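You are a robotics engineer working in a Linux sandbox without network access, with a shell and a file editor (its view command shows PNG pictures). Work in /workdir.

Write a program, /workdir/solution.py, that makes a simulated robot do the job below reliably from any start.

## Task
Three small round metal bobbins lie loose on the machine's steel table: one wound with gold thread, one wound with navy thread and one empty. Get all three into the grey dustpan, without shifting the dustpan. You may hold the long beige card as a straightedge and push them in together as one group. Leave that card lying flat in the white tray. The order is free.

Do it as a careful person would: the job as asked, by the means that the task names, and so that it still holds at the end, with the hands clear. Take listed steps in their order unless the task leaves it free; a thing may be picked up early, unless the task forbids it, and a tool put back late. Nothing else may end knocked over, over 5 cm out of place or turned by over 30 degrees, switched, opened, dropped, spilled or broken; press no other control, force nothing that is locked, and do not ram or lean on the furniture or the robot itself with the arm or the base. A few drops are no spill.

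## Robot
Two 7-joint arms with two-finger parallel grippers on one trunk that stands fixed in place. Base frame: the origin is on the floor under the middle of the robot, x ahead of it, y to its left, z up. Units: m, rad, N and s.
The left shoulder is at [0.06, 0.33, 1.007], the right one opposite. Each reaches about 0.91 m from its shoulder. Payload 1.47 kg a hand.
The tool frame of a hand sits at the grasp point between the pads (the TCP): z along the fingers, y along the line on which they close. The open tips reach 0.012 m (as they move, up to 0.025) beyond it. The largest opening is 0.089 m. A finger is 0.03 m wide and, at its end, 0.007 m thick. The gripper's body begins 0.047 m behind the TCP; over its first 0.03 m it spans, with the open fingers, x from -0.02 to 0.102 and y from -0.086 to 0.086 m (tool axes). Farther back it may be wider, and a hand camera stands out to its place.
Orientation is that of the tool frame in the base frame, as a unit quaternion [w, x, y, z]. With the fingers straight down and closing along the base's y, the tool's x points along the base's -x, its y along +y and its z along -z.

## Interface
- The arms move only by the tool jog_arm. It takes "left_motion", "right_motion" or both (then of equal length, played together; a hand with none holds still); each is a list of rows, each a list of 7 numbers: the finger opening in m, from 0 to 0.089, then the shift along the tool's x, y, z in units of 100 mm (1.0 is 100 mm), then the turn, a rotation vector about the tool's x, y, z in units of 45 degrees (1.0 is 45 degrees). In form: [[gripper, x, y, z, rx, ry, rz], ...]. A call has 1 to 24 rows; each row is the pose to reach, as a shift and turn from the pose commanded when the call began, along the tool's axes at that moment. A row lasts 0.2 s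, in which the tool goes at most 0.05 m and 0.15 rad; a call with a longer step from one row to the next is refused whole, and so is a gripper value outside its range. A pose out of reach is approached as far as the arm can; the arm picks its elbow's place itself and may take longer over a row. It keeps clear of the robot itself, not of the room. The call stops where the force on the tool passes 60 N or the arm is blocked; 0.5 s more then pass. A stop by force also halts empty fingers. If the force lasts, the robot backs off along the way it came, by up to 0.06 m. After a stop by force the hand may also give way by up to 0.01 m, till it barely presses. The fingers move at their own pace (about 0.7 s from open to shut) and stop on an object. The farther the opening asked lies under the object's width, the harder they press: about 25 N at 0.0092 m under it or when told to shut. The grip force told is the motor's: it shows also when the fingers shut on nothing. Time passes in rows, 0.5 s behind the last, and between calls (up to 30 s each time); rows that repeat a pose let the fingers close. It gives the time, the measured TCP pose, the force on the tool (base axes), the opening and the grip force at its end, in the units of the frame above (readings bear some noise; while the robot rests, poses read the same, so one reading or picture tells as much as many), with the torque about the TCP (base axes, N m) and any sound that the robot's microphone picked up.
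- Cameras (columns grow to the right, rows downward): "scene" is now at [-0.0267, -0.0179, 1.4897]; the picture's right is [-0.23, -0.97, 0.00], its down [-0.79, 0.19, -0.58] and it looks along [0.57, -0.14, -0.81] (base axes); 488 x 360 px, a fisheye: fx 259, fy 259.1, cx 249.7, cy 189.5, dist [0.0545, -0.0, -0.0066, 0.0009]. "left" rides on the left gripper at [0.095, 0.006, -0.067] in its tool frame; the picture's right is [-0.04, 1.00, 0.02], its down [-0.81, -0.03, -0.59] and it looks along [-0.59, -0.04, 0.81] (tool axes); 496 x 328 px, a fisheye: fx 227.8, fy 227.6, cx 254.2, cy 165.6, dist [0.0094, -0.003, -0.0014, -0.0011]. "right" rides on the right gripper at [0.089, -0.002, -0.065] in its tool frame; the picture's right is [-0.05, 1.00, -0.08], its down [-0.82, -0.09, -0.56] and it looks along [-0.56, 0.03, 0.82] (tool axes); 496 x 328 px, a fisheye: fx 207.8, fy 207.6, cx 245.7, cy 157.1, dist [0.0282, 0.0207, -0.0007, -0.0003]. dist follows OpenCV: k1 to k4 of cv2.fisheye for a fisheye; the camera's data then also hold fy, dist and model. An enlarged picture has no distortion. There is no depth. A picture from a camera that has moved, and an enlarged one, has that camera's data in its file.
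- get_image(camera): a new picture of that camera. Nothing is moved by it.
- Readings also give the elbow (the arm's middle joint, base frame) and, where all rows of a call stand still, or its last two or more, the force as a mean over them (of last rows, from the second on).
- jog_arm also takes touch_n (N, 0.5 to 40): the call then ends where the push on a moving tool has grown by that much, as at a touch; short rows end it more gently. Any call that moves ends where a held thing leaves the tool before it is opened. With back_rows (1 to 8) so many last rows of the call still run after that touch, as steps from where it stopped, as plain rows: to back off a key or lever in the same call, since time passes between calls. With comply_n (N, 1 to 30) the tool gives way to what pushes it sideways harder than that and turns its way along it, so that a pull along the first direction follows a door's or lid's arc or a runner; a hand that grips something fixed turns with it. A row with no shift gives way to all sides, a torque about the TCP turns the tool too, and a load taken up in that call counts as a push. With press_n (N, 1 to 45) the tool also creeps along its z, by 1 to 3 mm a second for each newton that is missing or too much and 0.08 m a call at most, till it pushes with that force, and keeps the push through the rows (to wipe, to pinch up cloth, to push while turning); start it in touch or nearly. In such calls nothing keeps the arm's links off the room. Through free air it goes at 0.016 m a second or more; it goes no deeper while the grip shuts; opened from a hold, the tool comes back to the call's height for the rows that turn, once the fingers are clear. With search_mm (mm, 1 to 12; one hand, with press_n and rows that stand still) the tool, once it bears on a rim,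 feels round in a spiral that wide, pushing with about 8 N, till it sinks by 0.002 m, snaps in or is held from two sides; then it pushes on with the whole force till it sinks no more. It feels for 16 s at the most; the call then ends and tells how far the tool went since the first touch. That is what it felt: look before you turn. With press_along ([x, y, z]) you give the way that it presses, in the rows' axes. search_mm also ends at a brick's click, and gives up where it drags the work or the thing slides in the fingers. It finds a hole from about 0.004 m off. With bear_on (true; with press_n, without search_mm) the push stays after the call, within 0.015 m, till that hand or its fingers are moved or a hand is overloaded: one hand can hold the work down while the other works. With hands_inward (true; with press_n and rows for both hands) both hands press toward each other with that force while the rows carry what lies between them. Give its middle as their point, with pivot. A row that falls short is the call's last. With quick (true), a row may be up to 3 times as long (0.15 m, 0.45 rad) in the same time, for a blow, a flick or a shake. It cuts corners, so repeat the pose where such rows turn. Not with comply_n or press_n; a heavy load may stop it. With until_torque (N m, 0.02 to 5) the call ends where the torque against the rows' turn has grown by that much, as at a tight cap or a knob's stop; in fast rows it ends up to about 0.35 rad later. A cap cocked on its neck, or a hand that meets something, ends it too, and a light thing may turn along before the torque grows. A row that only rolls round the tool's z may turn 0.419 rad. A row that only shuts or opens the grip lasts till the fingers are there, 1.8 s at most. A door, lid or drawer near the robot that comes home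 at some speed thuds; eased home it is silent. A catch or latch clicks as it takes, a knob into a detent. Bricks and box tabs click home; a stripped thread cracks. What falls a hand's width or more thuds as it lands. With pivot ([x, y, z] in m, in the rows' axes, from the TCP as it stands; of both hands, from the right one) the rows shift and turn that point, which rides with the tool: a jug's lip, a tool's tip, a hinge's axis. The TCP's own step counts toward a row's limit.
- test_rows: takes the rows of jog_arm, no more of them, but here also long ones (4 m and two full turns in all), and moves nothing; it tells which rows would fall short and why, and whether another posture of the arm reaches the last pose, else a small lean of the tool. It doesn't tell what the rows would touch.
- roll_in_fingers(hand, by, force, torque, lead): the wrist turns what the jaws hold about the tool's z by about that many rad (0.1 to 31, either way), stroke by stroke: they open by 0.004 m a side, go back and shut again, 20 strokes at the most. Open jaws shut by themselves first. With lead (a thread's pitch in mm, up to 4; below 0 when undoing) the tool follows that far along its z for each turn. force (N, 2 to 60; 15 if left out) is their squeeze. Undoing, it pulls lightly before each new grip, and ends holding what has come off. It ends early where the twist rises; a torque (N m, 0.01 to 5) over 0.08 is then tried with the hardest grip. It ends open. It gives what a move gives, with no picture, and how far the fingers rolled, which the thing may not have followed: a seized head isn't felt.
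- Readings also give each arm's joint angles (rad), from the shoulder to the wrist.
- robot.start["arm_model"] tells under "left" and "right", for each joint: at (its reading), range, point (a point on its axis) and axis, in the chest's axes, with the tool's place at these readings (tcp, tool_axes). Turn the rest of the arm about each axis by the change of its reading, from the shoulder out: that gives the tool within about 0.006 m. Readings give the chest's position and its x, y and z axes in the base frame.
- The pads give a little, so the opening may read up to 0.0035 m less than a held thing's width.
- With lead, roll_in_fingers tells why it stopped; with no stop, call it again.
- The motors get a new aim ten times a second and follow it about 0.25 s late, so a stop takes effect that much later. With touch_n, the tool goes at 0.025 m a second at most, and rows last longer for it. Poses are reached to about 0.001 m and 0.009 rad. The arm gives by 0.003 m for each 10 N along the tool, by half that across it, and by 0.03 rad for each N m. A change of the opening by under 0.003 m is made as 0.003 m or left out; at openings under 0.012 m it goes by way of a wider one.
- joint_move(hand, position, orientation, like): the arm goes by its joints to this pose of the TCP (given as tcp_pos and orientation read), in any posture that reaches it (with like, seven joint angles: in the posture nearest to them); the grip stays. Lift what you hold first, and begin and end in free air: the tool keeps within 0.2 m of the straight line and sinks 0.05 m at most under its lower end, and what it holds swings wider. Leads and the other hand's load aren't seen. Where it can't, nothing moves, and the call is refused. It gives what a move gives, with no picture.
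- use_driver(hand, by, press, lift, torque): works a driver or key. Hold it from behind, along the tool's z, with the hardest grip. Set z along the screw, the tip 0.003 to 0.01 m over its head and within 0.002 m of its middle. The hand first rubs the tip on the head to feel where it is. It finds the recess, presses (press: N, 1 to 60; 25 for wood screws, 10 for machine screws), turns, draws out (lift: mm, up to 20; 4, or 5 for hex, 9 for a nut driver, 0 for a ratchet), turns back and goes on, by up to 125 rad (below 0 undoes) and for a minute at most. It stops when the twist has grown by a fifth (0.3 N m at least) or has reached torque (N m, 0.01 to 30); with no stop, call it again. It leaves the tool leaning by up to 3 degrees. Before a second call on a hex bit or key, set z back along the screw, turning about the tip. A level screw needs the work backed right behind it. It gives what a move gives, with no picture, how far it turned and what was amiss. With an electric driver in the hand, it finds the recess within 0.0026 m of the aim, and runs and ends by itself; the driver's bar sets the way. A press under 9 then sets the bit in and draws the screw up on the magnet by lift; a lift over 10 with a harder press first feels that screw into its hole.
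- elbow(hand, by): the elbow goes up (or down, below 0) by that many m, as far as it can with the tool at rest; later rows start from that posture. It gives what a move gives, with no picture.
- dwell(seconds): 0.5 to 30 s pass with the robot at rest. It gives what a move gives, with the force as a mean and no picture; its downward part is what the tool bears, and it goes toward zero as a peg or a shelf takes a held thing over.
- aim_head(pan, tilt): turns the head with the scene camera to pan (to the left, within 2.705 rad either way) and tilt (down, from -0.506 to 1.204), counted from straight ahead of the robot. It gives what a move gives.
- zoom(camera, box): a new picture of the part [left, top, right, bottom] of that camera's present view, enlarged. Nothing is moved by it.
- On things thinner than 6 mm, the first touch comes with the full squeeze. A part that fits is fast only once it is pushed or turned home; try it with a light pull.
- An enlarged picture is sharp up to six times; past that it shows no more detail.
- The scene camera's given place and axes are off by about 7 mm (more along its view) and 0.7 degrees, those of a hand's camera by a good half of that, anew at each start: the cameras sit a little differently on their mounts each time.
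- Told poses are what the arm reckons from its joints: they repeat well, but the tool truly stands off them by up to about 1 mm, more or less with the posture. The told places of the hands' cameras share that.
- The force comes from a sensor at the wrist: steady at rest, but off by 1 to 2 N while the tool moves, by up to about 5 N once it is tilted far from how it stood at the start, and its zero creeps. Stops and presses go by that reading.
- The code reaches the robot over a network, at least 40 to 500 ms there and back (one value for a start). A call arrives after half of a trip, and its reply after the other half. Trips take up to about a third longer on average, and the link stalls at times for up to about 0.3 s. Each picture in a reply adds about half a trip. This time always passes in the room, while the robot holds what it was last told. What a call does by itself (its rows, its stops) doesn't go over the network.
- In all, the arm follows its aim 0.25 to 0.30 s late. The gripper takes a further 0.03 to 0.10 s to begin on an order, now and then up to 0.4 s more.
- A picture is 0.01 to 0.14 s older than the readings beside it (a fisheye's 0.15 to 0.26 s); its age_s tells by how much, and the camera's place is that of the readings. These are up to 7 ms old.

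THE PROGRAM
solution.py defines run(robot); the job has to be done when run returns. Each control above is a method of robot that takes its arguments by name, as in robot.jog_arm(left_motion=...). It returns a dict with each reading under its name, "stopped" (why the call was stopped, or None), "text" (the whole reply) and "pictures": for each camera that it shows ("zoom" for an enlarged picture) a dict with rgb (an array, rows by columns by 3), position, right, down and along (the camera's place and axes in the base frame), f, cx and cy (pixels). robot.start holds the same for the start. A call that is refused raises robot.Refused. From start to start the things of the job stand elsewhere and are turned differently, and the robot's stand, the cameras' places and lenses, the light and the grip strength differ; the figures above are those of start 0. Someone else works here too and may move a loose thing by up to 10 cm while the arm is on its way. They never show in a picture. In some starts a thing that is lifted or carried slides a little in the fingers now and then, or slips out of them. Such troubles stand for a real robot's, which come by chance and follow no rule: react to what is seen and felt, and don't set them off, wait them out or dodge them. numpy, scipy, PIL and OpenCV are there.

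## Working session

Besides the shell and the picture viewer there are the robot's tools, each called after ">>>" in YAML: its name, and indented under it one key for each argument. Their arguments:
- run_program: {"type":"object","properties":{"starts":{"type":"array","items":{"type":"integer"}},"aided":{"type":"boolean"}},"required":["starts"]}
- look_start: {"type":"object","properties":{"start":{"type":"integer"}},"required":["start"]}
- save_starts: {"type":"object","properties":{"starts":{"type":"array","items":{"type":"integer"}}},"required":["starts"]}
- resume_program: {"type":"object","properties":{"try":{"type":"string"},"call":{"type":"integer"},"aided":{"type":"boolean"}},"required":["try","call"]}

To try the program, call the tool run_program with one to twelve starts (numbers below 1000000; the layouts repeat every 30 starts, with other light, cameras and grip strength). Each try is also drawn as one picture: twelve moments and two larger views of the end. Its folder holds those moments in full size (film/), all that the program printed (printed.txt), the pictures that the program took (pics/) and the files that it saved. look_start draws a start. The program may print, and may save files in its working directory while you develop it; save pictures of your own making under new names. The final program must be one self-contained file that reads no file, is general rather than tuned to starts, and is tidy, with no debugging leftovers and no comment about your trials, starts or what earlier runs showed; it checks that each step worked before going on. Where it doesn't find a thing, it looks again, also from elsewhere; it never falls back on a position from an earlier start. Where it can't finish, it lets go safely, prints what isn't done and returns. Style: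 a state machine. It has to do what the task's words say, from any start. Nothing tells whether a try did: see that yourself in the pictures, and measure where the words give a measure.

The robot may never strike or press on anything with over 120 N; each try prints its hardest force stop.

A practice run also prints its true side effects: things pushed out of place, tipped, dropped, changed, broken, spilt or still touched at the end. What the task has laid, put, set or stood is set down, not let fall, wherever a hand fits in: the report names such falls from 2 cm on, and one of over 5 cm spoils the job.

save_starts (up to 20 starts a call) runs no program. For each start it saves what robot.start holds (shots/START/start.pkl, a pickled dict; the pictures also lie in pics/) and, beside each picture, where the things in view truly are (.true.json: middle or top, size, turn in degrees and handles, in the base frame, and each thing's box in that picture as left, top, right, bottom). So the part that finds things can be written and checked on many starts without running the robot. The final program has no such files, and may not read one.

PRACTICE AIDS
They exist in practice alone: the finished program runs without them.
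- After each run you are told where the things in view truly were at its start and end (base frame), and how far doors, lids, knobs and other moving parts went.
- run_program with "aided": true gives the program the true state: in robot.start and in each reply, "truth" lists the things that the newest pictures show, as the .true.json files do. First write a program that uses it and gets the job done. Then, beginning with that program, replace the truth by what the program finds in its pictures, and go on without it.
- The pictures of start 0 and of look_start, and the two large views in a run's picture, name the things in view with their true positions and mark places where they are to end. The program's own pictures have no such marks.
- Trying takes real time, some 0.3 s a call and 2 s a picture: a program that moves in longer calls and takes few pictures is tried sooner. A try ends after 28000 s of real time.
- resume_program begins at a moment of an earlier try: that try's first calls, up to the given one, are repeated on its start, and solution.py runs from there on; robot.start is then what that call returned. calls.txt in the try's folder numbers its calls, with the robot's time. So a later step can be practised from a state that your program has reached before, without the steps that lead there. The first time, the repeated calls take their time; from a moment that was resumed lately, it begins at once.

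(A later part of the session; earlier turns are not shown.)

>>> run_program:
  starts: [60,61,62,63,65,68,70,74,76,83,87,88]

```text
start 60: the program ran to its end; ended at 255 s after 122 calls; force stops 0; side effects: none; picture: runs/009_start60/film.png
truly, at the start (base frame, m): full gold bobbin middle [0.704, -0.082, 0.927], turned 27.0 degrees; dustpan top [0.571, -0.294, 0.927], turned 88.0 degrees; empty bobbin middle [0.546, -0.088, 0.927], turned 70.0 degrees; full navy bobbin middle [0.612, -0.101, 0.927], turned 129.0 degrees; fly pattern middle [0.483, 0.026, 0.923], turned 2.0 degrees; issue tray top [0.492, 0.264, 0.925], turned -14.0 degrees; issue tray middle [0.492, 0.264, 0.942], turned -14.0 degrees; dustpan middle [0.57, -0.331, 0.954], turned 88.0 degrees
truly, at the end (base frame, m): full gold bobbin middle [0.578, -0.301, 0.931], turned -13.0 degrees; dustpan top [0.571, -0.294, 0.927], turned 88.0 degrees; empty bobbin middle [0.519, -0.297, 0.931], turned 69.0 degrees; full navy bobbin middle [0.63, -0.301, 0.931], turned 122.0 degrees; fly pattern middle [0.538, 0.256, 0.927], turned -14.0 degrees; issue tray top [0.492, 0.264, 0.925], turned -14.0 degrees
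truly, parts that move: second pocket setter folder slides from 0 (shut) to 100 (open) mm: -0 at the start, -0 to -0 on the way, -0 at the end; second pocket setter start button slides from 0 (shut) to 5 (open) mm: -0 at the start, -0 to -0 on the way, -0 at the end; second pocket setter emergency stop slides from 0 (shut) to 13 (open) mm: 0 at the start, 0 to 0 on the way, 0 at the end

SURVEY @0.0 (42, 537, -82) (38, 691, -75) (13, 602, -94) (5, 616, -526) 
GAUGE_TABLE @6.0 table 0.9231 (43, 534, -82) (39, 687, -75) (13, 599, -94) (6, 612, -523) 
PICK_BOBBIN @22.2 calib right [ 612.1 -100.2   -1.7   -1.4   -1. ] [ 0.1 -0.2  0.2  0.1 -0.2  0.1]
agree [12.9 -5.9] 
SURVEY @37.2 (45, 534, -82) (39, 687, -75) (13, 599, -94) (6, 612, -523) 
PICK_BOBBIN @41.0 agree [ 0.8 -0.5] tip -0.1 width 0.0257 [-0.2, -0.3, -0.1] 
PLACE_BOBBIN @60.9 set 4.4 
SURVEY @68.2 (40, 548, -88) (40, 701, -81) (12, 638, -300) (6, 626, -529) 
PICK_BOBBIN @72.9 agree [-1.9  1. ] tip -0.0 width 0.0252 [-0.4, -0.1, 0.2] 
PLACE_BOBBIN @95.9 set 4.5 
SURVEY @103.1 (59, 526, -296) (39, 699, -80) (12, 636, -299) (6, 624, -528) 
PICK_BOBBIN @109.6 agree [ 4.1 -2.1] tip 0.1 width 0.0252 [-0.1, -0.2, 0.2] 
PLACE_BOBBIN @128.8 set 8.9 
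SURVEY @136.3 (58, 530, -299) (48, 588, -302) (12, 640, -301) (6, 628, -530) 
SLIDE_CARD @140.2 above 0.73 edge [-5.1 -0.5] calib left [480.8  25.5  -1.8   3.3  -0.8] [-0.1  0.   0.  -0.1  0.1  0.1]
agree [-5.1  3.9] tip 3.5 
TAKE_CARD @200.0 above 0.71 at [ 23.6 -11.4] 29.0 Thing(xy=array([ 0.4328, -0.0063]), yaw=np.float64(0.5569566667297954), size=array([0.0613, 0.1856])) Thing(xy=array([0.4912, 0.2629]), yaw=np.float64(-0.23585287985454628), size=array([0.2168, 0.2517])) 
LAY_CARD @219.6 down False [ 0.1 -0.1  2. ] 
SURVEY @236.4 (59, 525, -295) (51, 583, -298) (12, 635, -297) (6, 623, -526) (5, 534, 220) (4, 511, 226) 
CHECK_CARD @241.3 above 0.71 gap -0.0302 Done: the three bobbins are in the dustpan and the card lies flat in the tray.

start 61: the program ran to its end; ended at 229 s after 117 calls; force stops 0; side effects: none; picture: runs/009_start61/film.png
truly, at the start (base frame, m): full gold bobbin middle [0.628, 0.013, 0.932], turned 51.0 degrees; dustpan top [0.52, -0.251, 0.931], turned 99.0 degrees; empty bobbin middle [0.499, 0.116, 0.932], turned 123.0 degrees; full navy bobbin middle [0.497, -0.006, 0.932], turned 159.0 degrees; fly pattern middle [0.442, 0.107, 0.928], turned 1.0 degrees; issue tray top [0.488, 0.38, 0.929], turned -1.0 degrees; dustpan middle [0.526, -0.289, 0.958], turned 99.0 degrees; issue tray middle [0.488, 0.38, 0.945], turned -1.0 degrees
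truly, at the end (base frame, m): full gold bobbin middle [0.468, -0.264, 0.935], turned 8.0 degrees; dustpan top [0.52, -0.251, 0.931], turned 99.0 degrees; empty bobbin middle [0.52, -0.254, 0.935], turned 83.0 degrees; full navy bobbin middle [0.574, -0.248, 0.935], turned 144.0 degrees; fly pattern middle [0.525, 0.382, 0.931], turned -6.0 degrees; issue tray top [0.488, 0.38, 0.929], turned -1.0 degrees; issue tray middle [0.488, 0.38, 0.945], turned -1.0 degrees
truly, parts that move: second pocket setter folder slides from 0 (shut) to 100 (open) mm: -0 at the start, -0 to -0 on the way, -0 at the end; second pocket setter start button slides from 0 (shut) to 5 (open) mm: -0 at the start, -0 to -0 on the way, -0 at the end

SURVEY @0.0 (40, 501, -5) (36, 632, 13) (36, 503, 116) (5, 605, -485) 
GAUGE_TABLE @6.3 table 0.9271 (39, 494, -5) (37, 624, 12) (36, 497, 115) (6, 597, -479) 
PICK_BOBBIN @20.8 calib right [496.8  -6.   -0.7  -0.4  -0.4] [-0.   0.1 -0.1 -0.1  0.1 -0. ]
agree [ 1.8 -0.5] 
PICK_BOBBIN @34.7 agree [-0.2  0.2] tip 0.3 width 0.0255 [-0.3, 0.3, 0.3] 
PLACE_BOBBIN @49.5 set 4.6 
SURVEY @56.5 (42, 626, 12) (39, 576, -246) (34, 498, 114) (5, 599, -479) 
PICK_BOBBIN @62.6 agree [ 1.8 -0.1] tip 0.3 width 0.0252 [-1.1, 0.1, 0.0] 
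PLACE_BOBBIN @81.2 set 9.1 
SURVEY @88.5 (37, 578, -246) (37, 472, -263) (35, 500, 114) (5, 600, -479) 
PICK_BOBBIN @93.1 agree [-2.1  1.1] tip 0.5 width 0.0252 [-0.7, -0.1, -0.7] 
PLACE_BOBBIN @111.9 set 5.0 
SURVEY @120.4 (42, 522, -251) (38, 576, -245) (34, 470, -262) (6, 598, -478) 
SLIDE_CARD @124.4 above 0.64 edge [ -1.  100.5] calib left [440.9 108.4   0.1   5.2  -0.8] [ 0.5 -0.2  0.  -1.2 -0.5  1.4]
agree [-0.9  0.9] tip 3.0 
TAKE_CARD @179.9 above 0.66 at [ 21.4 102.6] 18.6 Thing(xy=array([0.4248, 0.104 ]), yaw=np.float64(0.3499264591718405), size=array([0.0677, 0.2033])) Thing(xy=array([0.4886, 0.3818]), yaw=np.float64(-0.006936323752432694), size=array([0.2183, 0.2528])) 
LAY_CARD @196.5 down False [ 0.5 -0.7  2.3] 
SURVEY @212.4 (40, 521, -251) (39, 575, -244) (37, 469, -261) (6, 597, -477) 
CHECK_CARD @217.0 above 0.66 gap -0.0208 Done: the three bobbins are in the dustpan and the card lies flat in the tray.

start 62: the program ran to its end; ended at 241 s after 122 calls; force stops 0; side effects: none; picture: runs/009_start62/film.png
truly, at the start (base frame, m): full gold bobbin middle [0.466, -0.06, 0.93], turned -174.0 degrees; dustpan top [0.515, -0.25, 0.929], turned 105.0 degrees; empty bobbin middle [0.528, 0.017, 0.93], turned -148.0 degrees; full navy bobbin middle [0.521, -0.077, 0.93], turned -18.0 degrees; fly pattern middle [0.457, 0.065, 0.926], turned 2.0 degrees; issue tray top [0.499, 0.309, 0.928], turned 4.0 degrees; dustpan middle [0.525, -0.286, 0.956], turned 105.0 degrees; issue tray middle [0.499, 0.309, 0.944], turned 4.0 degrees
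truly, at the end (base frame, m): full gold bobbin middle [0.469, -0.273, 0.933], turned -174.0 degrees; dustpan top [0.515, -0.25, 0.929], turned 105.0 degrees; empty bobbin middle [0.523, -0.258, 0.933], turned 172.0 degrees; full navy bobbin middle [0.573, -0.24, 0.933], turned -18.0 degrees; fly pattern middle [0.54, 0.311, 0.929], turned 0.0 degrees; issue tray top [0.499, 0.309, 0.928], turned 4.0 degrees
truly, parts that move: second pocket setter folder slides from 0 (shut) to 100 (open) mm: -0 at the start, -0 to -0 on the way, -0 at the end

SURVEY @0.0 (58, 484, -68) (52, 542, -85) (43, 546, 10) (6, 652, -503) 
GAUGE_TABLE @6.1 table 0.9253 (58, 480, -67) (51, 537, -84) (41, 541, 10) (6, 645, -498) 
PICK_BOBBIN @22.3 calib right [520.7 -76.4  -0.2  -0.   -0.1] [ 0.  -0.3  0.2  0.2 -0.3  0.1]
agree [-16.4   7.9] 
SURVEY @36.2 (58, 480, -67) (50, 537, -84) (43, 541, 10) (6, 645, -498) 
PICK_BOBBIN @39.1 agree [ 0.6 -0.1] tip 0.4 width 0.0256 [-0.1, 0.0, 0.0] 
PLACE_BOBBIN @57.7 set 5.5 
SURVEY @64.3 (58, 464, -59) (44, 525, 17) (30, 581, -244) (6, 630, -490) 
PICK_BOBBIN @69.3 agree [ 1.6 -0.2] tip 0.3 width 0.0256 [0.1, 0.0, 0.3] 
PLACE_BOBBIN @89.7 set 4.5 
SURVEY @96.6 (50, 476, -279) (41, 526, 17) (28, 582, -244) (6, 631, -490) 
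PICK_BOBBIN @103.2 agree [ 0.3 -0.3] tip -0.0 width 0.0256 [-0.1, 0.1, -0.3] 
PLACE_BOBBIN @122.3 set 5.0 
SURVEY @130.2 (48, 476, -279) (46, 531, -263) (30, 583, -245) (6, 632, -491) 
SLIDE_CARD @134.0 above 0.66 edge [ 2.3 29.8] calib left [454.9  64.3  -3.1   4.8  -1.3] [-0.2  0.1  0.1 -0.3  0.1  0.2]
agree [ 0.8 -1.4] tip 3.2 
TAKE_CARD @189.1 above 0.64 at [17.1 33.2] 29.7 Thing(xy=array([0.4299, 0.0326]), yaw=np.float64(0.5625639339791881), size=array([0.0652, 0.1885])) Thing(xy=array([0.4989, 0.308 ]), yaw=np.float64(0.06293206327306522), size=array([0.2193, 0.2535])) 
LAY_CARD @206.0 down False [-0.1 -0.6  2.5] 
SURVEY @223.3 (49, 477, -281) (45, 532, -265) (31, 584, -246) (6, 632, -492) 
CHECK_CARD @227.8 above 0.66 gap -0.0304 Done: the three bobbins are in the dustpan and the card lies flat in the tray.

start 63: the program ran to its end; ended at 226 s after 124 calls; force stops 0; side effects: none; picture: runs/009_start63/film.png
truly, at the start (base frame, m): full gold bobbin middle [0.618, 0.006, 0.935], turned 165.0 degrees; dustpan top [0.544, -0.338, 0.934], turned 81.0 degrees; empty bobbin middle [0.641, -0.097, 0.935], turned -90.0 degrees; full navy bobbin middle [0.536, -0.161, 0.935], turned 105.0 degrees; fly pattern middle [0.469, -0.066, 0.931], turned -1.0 degrees; issue tray top [0.587, 0.176, 0.933], turned 5.0 degrees; dustpan middle [0.538, -0.375, 0.961], turned 81.0 degrees; issue tray middle [0.587, 0.176, 0.949], turned 5.0 degrees
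truly, at the end (base frame, m): full gold bobbin middle [0.584, -0.328, 0.939], turned 166.0 degrees; dustpan top [0.546, -0.339, 0.934], turned 81.0 degrees; empty bobbin middle [0.634, -0.333, 0.939], turned -90.0 degrees; full navy bobbin middle [0.527, -0.315, 0.939], turned 65.0 degrees; fly pattern middle [0.444, -0.081, 0.931], turned 23.0 degrees; issue tray top [0.587, 0.176, 0.933], turned 5.0 degrees; dustpan middle [0.54, -0.377, 0.961], turned 81.0 degrees; issue tray middle [0.587, 0.176, 0.949], turned 5.0 degrees
truly, parts that move: second pocket setter folder slides from 0 (shut) to 100 (open) mm: -0 at the start, -0 to -0 on the way, -0 at the end
(24, 530, -320) (5, 565, -593) (5, 361, -243) (4, 340, -230) 
PICK_BOBBIN @70.8 agree [-2.7 -1.3] tip 0.3 width 0.0252 [0.2, -0.1, 0.2] 
PLACE_BOBBIN @89.4 set 4.7 
SURVEY @98.3 (36, 616, 8) (24, 528, -321) (15, 640, -341) (5, 564, -595) (5, 354, -242) 
PICK_BOBBIN @101.9 agree [ 1.9 -2.4] tip 0.4 width 0.0252 [0.1, 0.2, 0.2] 
PLACE_BOBBIN @121.7 set 4.8 
SURVEY @131.4 (24, 530, -324) (20, 589, -337) (13, 642, -343) (6, 566, -598) (4, 347, -239) 
SLIDE_CARD @137.9 above 0.71 edge [   3.9 -120.1] calib left [470.7 -66.2   4.5  -1.4   1.6] [ 0.  -0.1  0.1  0.1 -0.1 -0. ]
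agree [2.  2.3] tip 2.9 
TAKE_CARD @193.4 above 0.71 at [ 19.2 -82.1] 29.4 Thing(xy=array([ 0.4473, -0.0817]), yaw=np.float64(0.4031491069043418), size=array([0.0613, 0.2017])) Thing(xy=array([0.5871, 0.1762]), yaw=np.float64(0.07878059514813951), size=array([0.2204, 0.2551])) TAKE_CARD: the left hand fell short of its aim

LET_GO @205.2 
SURVEY @205.2 SURVEY: the left hand fell short of its aim

LET_GO @206.2 
SURVEY @206.2 SURVEY: the left hand fell short of its aim

LET_GO @207.2 
SURVEY @207.2 SURVEY: the left hand fell short of its aim

LET_GO @208.1 
SURVEY @208.1 SURVEY: the left hand fell short of its aim

LET_GO @209.2 
SURVEY @209.2 SURVEY: the left hand fell short of its aim

LET_GO @210.2 
SURVEY @210.2 SURVEY: the left hand fell short of its aim

LET_GO @211.1 
SURVEY @211.1 SURVEY: the left hand fell short of its aim

LET_GO @212.1 
SURVEY @212.1 SURVEY: the left hand fell short of its aim

LET_GO @213.0 
SURVEY @213.0 SURVEY: the left hand fell short of its aim

LET_GO @214.0 
SURVEY @214.0 SURVEY: the left hand fell short of its aim

LET_GO @214.9 
SURVEY @214.9 SURVEY: the left hand fell short of its aim

LET_GO @215.9 
SURVEY @215.9 SURVEY: the left hand fell short of its aim

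LET_GO @216.9 
SURVEY @216.9 SURVEY: the left hand fell short of its aim

LET_GO @217.9 
SURVEY @217.9 SURVEY: the left hand fell short of its aim

LET_GO @218.8 
SURVEY @218.8 SURVEY: the left hand fell short of its aim

LET_GO @219.8 
SURVEY @219.8 SURVEY: the left hand fell short of its aim

LET_GO @220.7 
SURVEY @220.7 SURVEY: the left hand fell short of its aim

LET_GO @221.7 
SURVEY @221.7 SURVEY: the left hand fell short of its aim

LET_GO @222.6 
SURVEY @222.6 SURVEY: the left hand fell short of its aim

LET_GO @223.6 
SURVEY @223.6 SURVEY: the left hand fell short of its aim
The hands may not be clear: the left hand fell short of its aim
Not done: the card wasn't seen lying flat in the tray.

start 65: the program ran to its end; ended at 647 s after 306 calls; force stops 0; side effects: none; picture: runs/009_start65/film.png
truly, at the start (base frame, m): full gold bobbin middle [0.57, -0.008, 0.924], turned -35.0 degrees; dustpan top [0.62, -0.195, 0.923], turned 98.0 degrees; empty bobbin middle [0.665, 0.047, 0.924], turned -95.0 degrees; full navy bobbin middle [0.674, 0.126, 0.924], turned -2.0 degrees; fly pattern middle [0.522, 0.195, 0.92], turned 99.0 degrees; issue tray top [0.538, 0.414, 0.921], turned 7.0 degrees; issue tray middle [0.538, 0.414, 0.937], turned 7.0 degrees
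truly, at the end (base frame, m): dustpan top [0.62, -0.195, 0.923], turned 98.0 degrees; empty bobbin middle [0.564, -0.207, 0.927], turned -94.0 degrees; full navy bobbin middle [0.618, -0.2, 0.927], turned 39.0 degrees; fly pattern middle [0.509, 0.178, 0.92], turned 70.0 degrees; issue tray top [0.538, 0.414, 0.921], turned 7.0 degrees; issue tray middle [0.538, 0.414, 0.937], turned 7.0 degrees
truly, parts that move: second pocket setter folder slides from 0 (shut) to 100 (open) mm: -0 at the start, -0 to -0 on the way, -0 at the end; second pocket setter start button slides from 0 (shut) to 5 (open) mm: -0 at the start, -0 to -0 on the way, -0 at the end
overhang the edge as it should

LET_GO @412.4 
SURVEY @412.4 (39, 564, -206) (18, 618, -199) (12, 673, -193) (7, 700, -421) 
SLIDE_CARD @416.5 above 0.67 agree [-0.5 -0.1] tip 2.7 
TAKE_CARD @448.2 above 0.66 at [ 79.3 177. ] 75.3 Thing(xy=array([0.5142, 0.1845]), yaw=np.float64(1.424011859971451), size=array([0.0634, 0.2038])) Thing(xy=array([0.5384, 0.4152]), yaw=np.float64(0.12085532096779739), size=array([0.2123, 0.246 ])) TAKE_CARD: the card doesn't overhang the edge as it should

LET_GO @457.3 
SURVEY @457.3 (42, 564, -206) (17, 618, -199) (13, 672, -193) (6, 700, -421) 
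SLIDE_CARD @462.2 above 0.67 agree [1.1 0.1] tip 2.8 
TAKE_CARD @493.7 above 0.67 at [ 78.2 175. ] 73.1 Thing(xy=array([0.5133, 0.1825]), yaw=np.float64(1.3846013433550342), size=array([0.0636, 0.2038])) Thing(xy=array([0.5385, 0.4151]), yaw=np.float64(0.12101242481502061), size=array([0.2125, 0.2459])) TAKE_CARD: the card doesn't overhang the edge as it should

LET_GO @502.9 
SURVEY @502.9 (42, 565, -206) (17, 619, -199) (13, 673, -193) (8, 701, -421) (4, 534, 187) (4, 528, 155) 
SLIDE_CARD @507.1 above 0.67 agree [-3. -0.] tip 3.1 
TAKE_CARD @538.5 above 0.66 at [ 77.1 173.1] 70.3 Thing(xy=array([0.5125, 0.1806]), yaw=np.float64(1.3356905267329724), size=array([0.0635, 0.2039])) Thing(xy=array([0.5385, 0.4151]), yaw=np.float64(0.12154465262943681), size=array([0.2126, 0.2461])) TAKE_CARD: the card doesn't overhang the edge as it should

LET_GO @548.7 
SURVEY @548.7 (41, 562, -206) (17, 616, -199) (13, 670, -193) (6, 698, -421) 
SLIDE_CARD @553.5 above 0.67 agree [ 0.3 -0.2] tip 3.0 
TAKE_CARD @586.0 above 0.66 at [ 78. 175.] 65.8 Thing(xy=array([0.5131, 0.1825]), yaw=np.float64(1.2587554042247566), size=array([0.0638, 0.204 ])) Thing(xy=array([0.5388, 0.4149]), yaw=np.float64(0.12052131302320657), size=array([0.2125, 0.2461])) TAKE_CARD: the card doesn't overhang the edge as it should

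LET_GO @594.5 
SURVEY @594.5 (38, 562, -206) (17, 616, -199) (12, 671, -193) (6, 698, -422) 
SLIDE_CARD @598.6 above 0.67 agree [-0.4  0.1] tip 2.9 
TAKE_CARD @629.0 above 0.67 at [ 76.7 172.2] 64.4 Thing(xy=array([0.5121, 0.1799]), yaw=np.float64(1.2328148829265908), size=array([0.0636, 0.2038])) Thing(xy=array([0.5386, 0.4151]), yaw=np.float64(0.12118534415965088), size=array([0.2124, 0.246 ])) TAKE_CARD: the card doesn't overhang the edge as it should

LET_GO @637.6 
SURVEY @637.6 (39, 562, -206) (16, 616, -199) (13, 670, -193) (6, 698, -422) Not done: the card wasn't seen lying flat in the tray.

start 68: the program ran to its end; ended at 244 s after 122 calls; force stops 0; side effects: none; picture: runs/009_start68/film.png
truly, at the start (base frame, m): full gold bobbin middle [0.506, 0.041, 0.93], turned -21.0 degrees; dustpan top [0.583, -0.372, 0.93], turned 82.0 degrees; empty bobbin middle [0.632, -0.132, 0.93], turned 120.0 degrees; full navy bobbin middle [0.498, -0.119, 0.93], turned -7.0 degrees; fly pattern middle [0.554, -0.058, 0.926], turned -5.0 degrees; issue tray top [0.608, 0.228, 0.928], turned 86.0 degrees; issue tray middle [0.608, 0.228, 0.944], turned 86.0 degrees; dustpan middle [0.578, -0.41, 0.956], turned 82.0 degrees
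truly, at the end (base frame, m): full gold bobbin middle [0.579, -0.379, 0.934], turned -21.0 degrees; dustpan top [0.584, -0.372, 0.93], turned 82.0 degrees; empty bobbin middle [0.635, -0.386, 0.934], turned 121.0 degrees; full navy bobbin middle [0.528, -0.371, 0.934], turned -7.0 degrees; fly pattern middle [0.611, 0.263, 0.93], turned 81.0 degrees; issue tray top [0.608, 0.228, 0.928], turned 86.0 degrees
truly, parts that move: second pocket setter folder slides from 0 (shut) to 100 (open) mm: -0 at the start, -0 to -0 on the way, -0 at the end; second pocket setter start button slides from 0 (shut) to 5 (open) mm: -0 at the start, -0 to -0 on the way, -0 at the end; second pocket setter emergency stop slides from 0 (shut) to 13 (open) mm: 0 at the start, 0 to 0 on the way, 0 at the end

SURVEY @0.0 (55, 515, -122) (44, 524, 38) (36, 652, -136) (5, 626, -628) 
GAUGE_TABLE @5.8 table 0.9262 (54, 510, -120) (42, 518, 38) (37, 645, -134) (5, 619, -621) 
PICK_BOBBIN @20.1 calib right [ 631.2 -131.1   -2.9   -2.6   -1.4] [ 0.  -0.1  0.1  0.  -0.1  0.1]
agree [-13.9   3.9] 
SURVEY @34.6 (50, 510, -120) (41, 518, 38) (36, 645, -134) (5, 619, -621) 
PICK_BOBBIN @38.0 agree [ 1.1 -0.4] tip 0.2 width 0.0252 [-0.1, 0.1, 0.0] 
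PLACE_BOBBIN @59.4 set 4.6 
SURVEY @66.5 (53, 497, -117) (47, 637, -389) (43, 506, 41) (6, 607, -617) 
PICK_BOBBIN @73.6 agree [ 1.4 -1.1] tip 2.9 width 0.0255 [0.2, -0.2, 0.3] 
PLACE_BOBBIN @92.6 set 7.7 
SURVEY @100.1 (62, 530, -373) (48, 639, -390) (43, 507, 40) (5, 608, -618) (4, 500, -146) 
PICK_BOBBIN @105.5 agree [-1.6  0.4] tip 0.3 width 0.0252 [-0.2, -0.1, 0.0] 
PLACE_BOBBIN @124.3 set 4.5 
SURVEY @133.4 (56, 529, -373) (55, 581, -381) (42, 637, -389) (5, 607, -618) (5, 519, -80) 
SLIDE_CARD @138.4 above 0.72 edge [  1.9 -49.7] calib left [551.2 -56.4   0.8  -3.3   0.3] [-0.3 -0.1  0.2 -0.1  0.1  0.2]
agree [-1.9  0.6] tip 1.7 
TAKE_CARD @193.2 above 0.72 at [ 25.4 -61.7] 29.7 Thing(xy=array([ 0.4899, -0.0634]), yaw=np.float64(0.43039433003516736), size=array([0.0698, 0.199 ])) Thing(xy=array([0.6075, 0.2279]), yaw=np.float64(1.498988047853567), size=array([0.2095, 0.2456])) 
LAY_CARD @211.1 down False [ 0.4 -0.4  2.1] 
SURVEY @227.4 (61, 527, -372) (51, 579, -380) (45, 635, -389) (5, 605, -617) 
CHECK_CARD @232.5 above 0.7 gap -0.02 Done: the three bobbins are in the dustpan and the card lies flat in the tray.

start 70: the program ran to its end; ended at 262 s after 128 calls; force stops 0; side effects: none; picture: runs/009_start70/film.png
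truly, at the start (base frame, m): full gold bobbin middle [0.522, 0.076, 0.918], turned 93.0 degrees; dustpan top [0.571, -0.35, 0.918], turned 82.0 degrees; empty bobbin middle [0.667, -0.066, 0.918], turned -125.0 degrees; full navy bobbin middle [0.605, -0.042, 0.918], turned -172.0 degrees; fly pattern middle [0.552, -0.165, 0.914], turned -96.0 degrees; issue tray top [0.611, 0.234, 0.916], turned -4.0 degrees; dustpan middle [0.565, -0.387, 0.944], turned 82.0 degrees
truly, at the end (base frame, m): full gold bobbin middle [0.576, -0.366, 0.922], turned 93.0 degrees; dustpan top [0.571, -0.35, 0.918], turned 82.0 degrees; empty bobbin middle [0.626, -0.373, 0.922], turned -165.0 degrees; full navy bobbin middle [0.512, -0.354, 0.922], turned -171.0 degrees; fly pattern middle [0.648, 0.232, 0.917], turned 174.0 degrees; issue tray top [0.611, 0.234, 0.916], turned -4.0 degrees
truly, parts that move: second pocket setter folder slides from 0 (shut) to 100 (open) mm: -0 at the start, -0 to -0 on the way, -0 at the end; second pocket setter start button slides from 0 (shut) to 5 (open) mm: -0 at the start, -0 to -0 on the way, -0 at the end; second pocket setter emergency stop slides from 0 (shut) to 13 (open) mm: 0 at the start, 0 to 0 on the way, 0 at the end

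SURVEY @0.0 (56, 531, 78) (53, 615, -41) (39, 679, -64) (6, 601, -597) (4, 530, -137) 
GAUGE_TABLE @5.8 table 0.9138 (56, 537, 79) (53, 622, -41) (41, 686, -65) (5, 608, -603) (4, 535, -138) 
PICK_BOBBIN @22.9 calib right [667.4 -65.9  -2.4  -2.3  -1.3] [-0.  -0.1  0.1  0.  -0.1  0.1]
agree [-19.2  -0.5] 
SURVEY @37.2 (57, 537, 79) (52, 622, -41) (40, 686, -65) (6, 608, -603) (4, 535, -138) 
PICK_BOBBIN @40.7 agree [ 1.2 -0.9] tip 0.3 width 0.0255 [0.5, -0.9, -0.6] 
PLACE_BOBBIN @58.8 set 9.2 
SURVEY @66.2 (61, 519, 78) (51, 604, -42) (31, 629, -382) (5, 591, -605) 
PICK_BOBBIN @69.9 agree [0.7 0.3] tip 0.4 width 0.0253 [-0.5, -0.4, 0.1] 
PLACE_BOBBIN @90.7 set 4.4 
SURVEY @98.5 (59, 520, 78) (56, 511, -363) (31, 629, -382) (5, 591, -605) (4, 518, -139) 
PICK_BOBBIN @104.9 agree [ 2.1 -3.2] tip 0.2 width 0.0253 [0.0, -0.1, -0.1] 
PLACE_BOBBIN @125.5 set 4.7 
SURVEY @134.2 (56, 513, -366) (56, 579, -378) (30, 631, -385) (5, 593, -608) 
SLIDE_CARD @140.6 above 0.72 edge [  1.8 -59.6] agree [-3.   6.4] tip 3.0 
TAKE_CARD @189.7 calib left [477.8 -77.   -1.7   3.6  -0.6] [-0.  -0.1  0.1 -0.  -0.1  0.1]
above 0.71 at [ 23.4 -81. ] 30.4 Thing(xy=array([ 0.4778, -0.077 ]), yaw=np.float64(0.4331569585839792), size=array([0.0695, 0.199 ])) Thing(xy=array([0.612 , 0.2342]), yaw=np.float64(-0.06917466925867832), size=array([0.2199, 0.2544])) 
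LAY_CARD @226.1 down False [-0.3 -0.4  1.7] 
SURVEY @244.8 (57, 510, -359) (55, 576, -372) (30, 628, -379) (5, 590, -601) (4, 670, 262) (4, 632, 266) 
CHECK_CARD @249.1 above 0.71 gap -0.0248 Done: the three bobbins are in the dustpan and the card lies flat in the tray.

start 74: the program ran to its end; ended at 219 s after 115 calls; force stops 0; side effects: none; picture: runs/009_start74/film.png
truly, at the start (base frame, m): full gold bobbin middle [0.678, -0.068, 0.929], turned -42.0 degrees; dustpan top [0.592, -0.236, 0.929], turned 83.0 degrees; empty bobbin middle [0.601, 0.076, 0.929], turned -90.0 degrees; full navy bobbin middle [0.535, 0.19, 0.929], turned -53.0 degrees; fly pattern middle [0.548, 0.006, 0.925], turned -98.0 degrees; issue tray top [0.506, 0.345, 0.927], turned 2.0 degrees; issue tray middle [0.506, 0.345, 0.944], turned 2.0 degrees; dustpan middle [0.587, -0.274, 0.956], turned 83.0 degrees
truly, at the end (base frame, m): full gold bobbin middle [0.646, -0.248, 0.933], turned -44.0 degrees; dustpan top [0.592, -0.236, 0.929], turned 83.0 degrees; empty bobbin middle [0.537, -0.237, 0.933], turned -90.0 degrees; full navy bobbin middle [0.593, -0.244, 0.933], turned -54.0 degrees; fly pattern middle [0.545, 0.347, 0.929], turned 177.0 degrees; issue tray top [0.506, 0.345, 0.927], turned 2.0 degrees; issue tray middle [0.506, 0.345, 0.944], turned 2.0 degrees
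truly, parts that move: second pocket setter folder slides from 0 (shut) to 100 (open) mm: -0 at the start, -0 to -0 on the way, -0 at the end; second pocket setter start button slides from 0 (shut) to 5 (open) mm: -0 at the start, -0 to -0 on the way, -0 at the end

SURVEY @0.0 (36, 611, 77) (31, 544, 193) (16, 691, -68) (7, 636, -479) (5, 617, -335) 
GAUGE_TABLE @6.8 table 0.9254 (36, 605, 76) (31, 539, 191) (16, 684, -68) (7, 630, -475) (4, 519, 27) (4, 611, -332) 
PICK_BOBBIN @20.6 calib right [678.5 -68.5  -0.5  -6.2  -0.6] [ 0.4 -0.2 -0.1  0.3 -0.3 -0.1]
agree [-6.3 -0.4] 
PICK_BOBBIN @35.7 agree [-0.4  0.8] tip 0.1 width 0.0254 [0.1, 0.2, -0.1] 
PLACE_BOBBIN @46.0 set 9.4 
SURVEY @51.8 (38, 599, 77) (33, 532, 192) (28, 650, -252) (7, 623, -474) 
PICK_BOBBIN @55.2 agree [ 1.6 -3.4] tip -0.1 width 0.025 [-0.1, 0.2, -0.1] 
PLACE_BOBBIN @74.0 set 11.8 
SURVEY @80.9 (39, 541, -243) (32, 534, 188) (27, 652, -255) (7, 625, -477) (5, 606, -335) 
PICK_BOBBIN @87.4 agree [2.4 0.6] tip -0.0 width 0.0257 [0.4, 0.8, -0.5] 
PLACE_BOBBIN @106.2 set 13.5 
SURVEY @114.7 (41, 544, -243) (36, 601, -249) (26, 655, -254) (6, 628, -477) (4, 609, -334) 
SLIDE_CARD @121.1 above 0.66 edge [-0.1 89.6] calib left [546.    5.6  -2.   -2.6  -1.2] [ 0.3  0.4 -0.5  0.1  0.2 -0.5]
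agree [-4.1  2.5] tip 3.0 
TAKE_CARD @171.7 above 0.66 at [27.9 31.9] 36.8 Thing(xy=array([0.4893, 0.0366]), yaw=np.float64(0.7154458020632406), size=array([0.0605, 0.1939])) Thing(xy=array([0.5056, 0.3461]), yaw=np.float64(0.03278984994168832), size=array([0.2168, 0.251 ])) 
LAY_CARD @187.3 down False [-0.8  0.4  1.8] 
SURVEY @204.1 (38, 540, -240) (34, 597, -247) (26, 650, -252) (7, 624, -474) (4, 605, -332) 
CHECK_CARD @208.3 above 0.66 gap -0.0251 Done: the three bobbins are in the dustpan and the card lies flat in the tray.

start 76: the program ran to its end; ended at 256 s after 123 calls; force stops 0; side effects: none; picture: runs/009_start76/film.png
truly, at the start (base frame, m): full gold bobbin middle [0.495, -0.145, 0.929], turned -17.0 degrees; dustpan top [0.587, -0.49, 0.929], turned -88.0 degrees; empty bobbin middle [0.536, -0.187, 0.929], turned -39.0 degrees; full navy bobbin middle [0.601, 0.14, 0.929], turned 171.0 degrees; fly pattern middle [0.508, 0.011, 0.925], turned 180.0 degrees; issue tray top [0.519, 0.289, 0.927], turned -175.0 degrees; issue tray middle [0.519, 0.289, 0.942], turned -175.0 degrees
truly, at the end (base frame, m): full gold bobbin middle [0.648, -0.493, 0.933], turned -17.0 degrees; dustpan top [0.587, -0.49, 0.929], turned -89.0 degrees; empty bobbin middle [0.542, -0.49, 0.933], turned -39.0 degrees; full navy bobbin middle [0.595, -0.499, 0.933], turned 169.0 degrees; fly pattern middle [0.556, 0.295, 0.928], turned 179.0 degrees; issue tray top [0.519, 0.289, 0.927], turned -175.0 degrees; dustpan middle [0.586, -0.452, 0.955], turned -89.0 degrees
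truly, parts that move: second pocket setter folder slides from 0 (shut) to 100 (open) mm: -0 at the start, -0 to -0 on the way, -0 at the end; second pocket setter start button slides from 0 (shut) to 5 (open) mm: -0 at the start, -0 to -0 on the way, -0 at the end; second pocket setter emergency stop slides from 0 (shut) to 13 (open) mm: 0 at the start, 0 to 0 on the way, 0 at the end; second pocket setter cupboard door turns from 0 (shut) to 100 (open) degrees: 0 at the start, 0 to 0 on the way, 0 at the end

SURVEY @0.0 (41, 559, -191) (40, 516, -148) (30, 626, 145) (6, 664, -333) 
GAUGE_TABLE @6.1 table 0.9237 (40, 555, -190) (40, 512, -147) (30, 622, 144) (6, 659, -331) 
PICK_BOBBIN @21.4 calib right [ 535.  -186.6   -2.2    1.9   -1.2] [-0.1  0.1 -0.  -0.2  0.1  0.1]
agree [-20.7   3.6] 
SURVEY @35.9 (41, 512, -147) (40, 555, -190) (32, 622, 144) (6, 659, -331) 
PICK_BOBBIN @39.0 agree [ 0.6 -0.3] tip 0.0 width 0.0248 [-0.3, 0.1, -0.1] 
PLACE_BOBBIN @56.8 set 4.9 
SURVEY @67.3 (50, 546, -500) (39, 492, -144) (33, 602, 147) (6, 639, -327) 
PICK_BOBBIN @70.7 agree [ 2.2 -1.4] tip 0.3 width 0.0257 [-0.2, -0.2, -0.2] 
PLACE_BOBBIN @91.0 set 4.8 
SURVEY @102.5 (54, 548, -501) (44, 660, -506) (31, 604, 146) (6, 641, -329) 
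PICK_BOBBIN @109.2 agree [-4.6 -8.3] tip -0.5 width 0.0252 [-0.1, 0.2, -0.1] 
PLACE_BOBBIN @129.7 set 13.8 
SURVEY @141.8 (57, 544, -510) (53, 600, -520) (48, 655, -515) (6, 637, -337) 
SLIDE_CARD @147.8 above 0.68 edge [9.5 0.8] calib left [508.4  12.8  -1.8  -4.   -0.8] [-0.1 -0.3  0.2  0.1 -0.2  0.2]
agree [2.5 5.9] tip 3.9 
TAKE_CARD @203.1 above 0.68 at [24.  -3.4] 24.3 Thing(xy=array([0.4643, 0.0044]), yaw=np.float64(0.4871442364249652), size=array([0.0642, 0.1944])) Thing(xy=array([0.517 , 0.2902]), yaw=np.float64(0.0761165573298066), size=array([0.1968, 0.2282])) 
LAY_CARD @221.2 down False [-0.7  1.6  1.6] 
SURVEY @238.7 (57, 602, -514) (56, 546, -504) (46, 658, -509) (6, 639, -331) 
CHECK_CARD @243.2 above 0.67 gap -0.0109 Done: the three bobbins are in the dustpan and the card lies flat in the tray.

start 83: the program ran to its end; ended at 286 s after 134 calls; force stops 0; side effects: none; picture: runs/009_start83/film.png
truly, at the start (base frame, m): full gold bobbin middle [0.63, 0.207, 0.916], turned -33.0 degrees; dustpan top [0.616, -0.208, 0.916], turned 89.0 degrees; empty bobbin middle [0.674, -0.008, 0.916], turned -179.0 degrees; full navy bobbin middle [0.718, 0.058, 0.916], turned 102.0 degrees; fly pattern middle [0.529, 0.099, 0.912], turned 47.0 degrees; issue tray top [0.547, 0.361, 0.914], turned 2.0 degrees; issue tray middle [0.547, 0.361, 0.93], turned 2.0 degrees; dustpan middle [0.615, -0.246, 0.942], turned 89.0 degrees
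truly, at the end (base frame, m): full gold bobbin middle [0.619, -0.218, 0.92], turned -34.0 degrees; dustpan top [0.616, -0.208, 0.916], turned 89.0 degrees; full navy bobbin middle [0.559, -0.221, 0.92], turned 99.0 degrees; fly pattern middle [0.585, 0.36, 0.915], turned -2.0 degrees; issue tray top [0.547, 0.361, 0.914], turned 2.0 degrees
truly, parts that move: second pocket setter folder slides from 0 (shut) to 100 (open) mm: -0 at the start, -0 to -0 on the way, -0 at the end; second pocket setter start button slides from 0 (shut) to 5 (open) mm: -0 at the start, -0 to -0 on the way, -0 at the end

SURVEY @0.0 (50, 666, -13) (43, 619, 202) (41, 709, 53) (6, 663, -452) (4, 659, -190) 
GAUGE_TABLE @5.9 table 0.9116 (52, 676, -14) (43, 628, 205) (40, 719, 54) (6, 673, -459) 
PICK_BOBBIN @24.1 calib right [673.7  -7.7   1.8   1.1   0.9] [ 0.2 -0.1 -0.   0.3 -0.2 -0.2]
agree [-2.7  6.3] 
PICK_BOBBIN @38.8 agree [-0.1  0.1] tip -0.2 width 0.0257 [-0.2, 0.3, -0.2] 
PLACE_BOBBIN @56.1 set 9.1 
SURVEY @62.9 (43, 717, 60) (43, 625, 212) (10, 678, -222) (6, 670, -452) 
PICK_BOBBIN @70.6 agree [-1.2 -1.7] tip -0.2 width 0.0252 [-0.3, 0.4, -0.3] 
PLACE_BOBBIN @90.9 set 13.5 
SURVEY @98.2 (45, 624, 210) (38, 560, -229) (10, 677, -224) (6, 669, -454) 
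PICK_BOBBIN @102.9 calib left [629.5 207.4   1.9   2.7   0.9] [ 0.1 -0.2  0.2  0.2 -0.3 -0. ]
agree [ 4.7 -2.9] 
PICK_BOBBIN @122.9 agree [ 0.1 -0.3] tip 0.0 width 0.0252 [0.0, 0.2, 0.0] 
PLACE_BOBBIN @134.5 set 1.1 
SURVEY @142.4 (49, 526, -27) (38, 565, -232) (10, 682, -227) (6, 674, -457) 
PICK_BOBBIN @149.9 agree [-0.8  6.1] tip -0.2 width 0.0252 [-0.4, 0.4, -0.1] 
PLACE_BOBBIN @171.8 set 4.2 
SURVEY @179.5 (40, 564, -226) (15, 626, -223) (10, 681, -221) (6, 673, -451) 
SLIDE_CARD @186.4 above 0.66 edge [ 4.5 80. ] agree [-0.5 -2.2] tip 2.6 
TAKE_CARD @230.9 above 0.66 at [23.7 73.8] 30.4 Thing(xy=array([0.4791, 0.0727]), yaw=np.float64(0.5737771544587469), size=array([0.064 , 0.1959])) Thing(xy=array([0.5463, 0.3603]), yaw=np.float64(0.03723300107654093), size=array([0.2122, 0.2466])) 
LAY_CARD @249.9 down False [-0.  -1.1  2. ] 
SURVEY @267.9 (38, 564, -229) (15, 625, -225) (10, 680, -223) (6, 673, -453) 
CHECK_CARD @272.6 above 0.65 gap -0.0181 Done: the three bobbins are in the dustpan and the card lies flat in the tray.

start 87: the program ran to its end; ended at 253 s after 122 calls; force stops 0; side effects: none; picture: runs/009_start87/film.png
truly, at the start (base frame, m): full gold bobbin middle [0.71, -0.148, 0.934], turned -28.0 degrees; dustpan top [0.561, -0.311, 0.934], turned 105.0 degrees; empty bobbin middle [0.789, -0.111, 0.934], turned -60.0 degrees; full navy bobbin middle [0.7, -0.078, 0.934], turned -136.0 degrees; fly pattern middle [0.61, 0.047, 0.93], turned -120.0 degrees; issue tray top [0.606, 0.306, 0.932], turned -10.0 degrees; dustpan middle [0.571, -0.348, 0.961], turned 105.0 degrees; issue tray middle [0.606, 0.306, 0.947], turned -10.0 degrees
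truly, at the end (base frame, m): full gold bobbin middle [0.62, -0.303, 0.938], turned -28.0 degrees; dustpan top [0.561, -0.311, 0.934], turned 105.0 degrees; empty bobbin middle [0.567, -0.316, 0.938], turned -140.0 degrees; full navy bobbin middle [0.513, -0.333, 0.938], turned -174.0 degrees; fly pattern middle [0.643, 0.297, 0.934], turned 167.0 degrees; issue tray top [0.606, 0.306, 0.932], turned -10.0 degrees
truly, parts that move: second pocket setter folder slides from 0 (shut) to 100 (open) mm: -0 at the start, -0 to -0 on the way, -0 at the end

SURVEY @0.0 (35, 701, -68) (28, 790, -102) (21, 711, -139) (7, 669, -537) 
GAUGE_TABLE @6.3 table 0.93 (36, 689, -67) (28, 775, -100) (21, 698, -137) (6, 657, -528) 
PICK_BOBBIN @24.0 calib right [ 709.2 -147.7    4.8    0.8    2.2] [ 0.   0.2 -0.2 -0.   0.2 -0.2]
agree [ 10.8 -10.2] 
SURVEY @39.4 (40, 689, -67) (30, 775, -100) (21, 698, -137) (6, 657, -528) 
PICK_BOBBIN @42.4 agree [ 0.6 -0.9] tip 0.1 width 0.0256 [-0.1, -0.2, 0.3] 
PLACE_BOBBIN @61.6 set 9.1 
SURVEY @69.4 (39, 700, -78) (33, 625, -303) (28, 787, -111) (7, 668, -539) 
PICK_BOBBIN @73.4 agree [-1.8  2.1] tip 0.1 width 0.0252 [-0.2, 0.2, 0.0] 
PLACE_BOBBIN @94.0 set 8.9 
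SURVEY @102.0 (42, 518, -332) (32, 623, -301) (27, 785, -109) (7, 666, -536) 
PICK_BOBBIN @106.0 agree [ 2.7 -1.2] tip 0.0 width 0.0248 [-0.3, 0.3, 1.0] 
PLACE_BOBBIN @126.9 set 13.9 
SURVEY @135.3 (40, 573, -316) (40, 520, -333) (30, 626, -302) (8, 669, -538) 
SLIDE_CARD @139.4 above 0.68 edge [-5.5  9.6] calib left [607.2  47.1   1.7  -2.8   0.3] [ 0.5  0.  -0.3  0.4 -0.2 -0.4]
agree [-6.1  2.9] tip 3.4 
TAKE_CARD @198.0 above 0.66 at [18.8 45.5] 30.1 Thing(xy=array([0.529 , 0.0467]), yaw=np.float64(0.4460536639544248), size=array([0.0655, 0.1953])) Thing(xy=array([0.6062, 0.3062]), yaw=np.float64(-0.17467050526412997), size=array([0.2056, 0.2393])) 
LAY_CARD @216.7 down False [-0.3  0.8  1. ] 
SURVEY @234.0 (41, 567, -313) (41, 514, -330) (30, 620, -299) (6, 663, -535) 
CHECK_CARD @238.7 above 0.67 gap -0.018 Done: the three bobbins are in the dustpan and the card lies flat in the tray.

start 88: the program ran to its end; ended at 494 s after 312 calls; force stops 0; side effects: none; picture: runs/009_start88/film.png
truly, at the start (base frame, m): full gold bobbin middle [0.561, -0.061, 0.921], turned 122.0 degrees; dustpan top [0.535, -0.427, 0.92], turned 91.0 degrees; empty bobbin middle [0.655, -0.24, 0.921], turned -31.0 degrees; full navy bobbin middle [0.522, -0.199, 0.921], turned 74.0 degrees; fly pattern middle [0.566, -0.152, 0.917], turned -92.0 degrees; issue tray top [0.527, 0.217, 0.919], turned -8.0 degrees; dustpan middle [0.536, -0.465, 0.947], turned 91.0 degrees; issue tray middle [0.527, 0.217, 0.935], turned -8.0 degrees
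truly, at the end (base frame, m): full gold bobbin middle [0.542, -0.432, 0.924], turned 119.0 degrees; dustpan top [0.536, -0.427, 0.92], turned 91.0 degrees; empty bobbin middle [0.592, -0.433, 0.924], turned -33.0 degrees; full navy bobbin middle [0.484, -0.435, 0.924], turned 74.0 degrees; fly pattern middle [0.438, -0.14, 0.917], turned -152.0 degrees; issue tray top [0.527, 0.217, 0.919], turned -8.0 degrees; dustpan middle [0.536, -0.465, 0.947], turned 91.0 degrees
truly, parts that move: second pocket setter folder slides from 0 (shut) to 100 (open) mm: -0 at the start, -0 to 14.1 on the way, -0 at the end; second pocket setter start button slides from 0 (shut) to 5 (open) mm: -0 at the start, -0 to -0 on the way, -0 at the end; second pocket setter emergency stop slides from 0 (shut) to 13 (open) mm: 0 at the start, 0 to 0 on the way, 0 at the end; second pocket setter cupboard door turns from 0 (shut) to 100 (open) degrees: 0 at the start, 0 to 0 on the way, 0 at the end
549, -432) (25, 599, -433) (6, 595, -680) 
SLIDE_CARD @320.8 above 0.68 agree [-0.5 -1.2] tip 3.8 
TAKE_CARD @343.6 above 0.68 at [  18.3 -140. ] 30.6 Thing(xy=array([ 0.4337, -0.1417]), yaw=np.float64(0.508924673533973), size=array([0.0631, 0.2065])) Thing(xy=array([0.5272, 0.218 ]), yaw=np.float64(-0.14713682665081063), size=array([0.2213, 0.2566])) TAKE_CARD: joint_move was refused: it found no way there; nothing moved

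LET_GO @351.0 
SURVEY @351.0 (45, 490, -437) (42, 549, -433) (27, 599, -434) (6, 595, -681) 
SLIDE_CARD @356.6 above 0.68 agree [ 0.3 -0.1] tip 3.9 
TAKE_CARD @379.2 above 0.68 at [  17.  -140.5] 30.0 Thing(xy=array([ 0.4324, -0.141 ]), yaw=np.float64(0.4990664144247279), size=array([0.063 , 0.2062])) Thing(xy=array([0.5273, 0.218 ]), yaw=np.float64(-0.1436212190224746), size=array([0.2206, 0.256 ])) TAKE_CARD: joint_move was refused: it found no way there; nothing moved

LET_GO @385.9 
SURVEY @385.9 (47, 490, -437) (42, 549, -434) (26, 599, -434) (6, 595, -681) 
SLIDE_CARD @389.3 above 0.68 agree [-0.1  0.8] tip 4.0 
TAKE_CARD @412.6 above 0.68 at [  15.7 -139.8] 30.1 Thing(xy=array([ 0.4311, -0.1394]), yaw=np.float64(0.49999821831716096), size=array([0.0629, 0.2065])) Thing(xy=array([0.5283, 0.2176]), yaw=np.float64(-0.14260354390756258), size=array([0.221 , 0.2562])) TAKE_CARD: joint_move was refused: it found no way there; nothing moved

LET_GO @420.2 
SURVEY @420.2 (47, 490, -436) (42, 549, -433) (27, 599, -434) (6, 595, -680) 
SLIDE_CARD @424.2 above 0.68 agree [ 0.  -0.6] tip 3.8 
TAKE_CARD @447.6 above 0.69 at [  16.9 -138.6] 30.2 Thing(xy=array([ 0.4323, -0.1396]), yaw=np.float64(0.5022417333594387), size=array([0.0633, 0.2067])) Thing(xy=array([0.5272, 0.218 ]), yaw=np.float64(-0.1462567991129604), size=array([0.221 , 0.2562])) TAKE_CARD: joint_move was refused: it found no way there; nothing moved

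LET_GO @455.3 
SURVEY @455.3 (48, 490, -437) (41, 549, -433) (27, 599, -434) (6, 595, -681) 
SLIDE_CARD @459.3 above 0.69 agree [-0.9 -0.8] tip 4.0 
TAKE_CARD @480.9 above 0.68 at [  19.5 -136.4] 29.7 Thing(xy=array([ 0.435 , -0.1377]), yaw=np.float64(0.4935270507080234), size=array([0.0633, 0.2069])) Thing(xy=array([0.5278, 0.2192]), yaw=np.float64(-0.14709323728687673), size=array([0.2214, 0.2559])) TAKE_CARD: joint_move was refused: it found no way there; nothing moved

LET_GO @488.4 
SURVEY @488.4 (48, 489, -438) (41, 548, -434) (26, 598, -435) (6, 594, -682) (4, 429, -105) Not done: the card wasn't seen lying flat in the tray.
```

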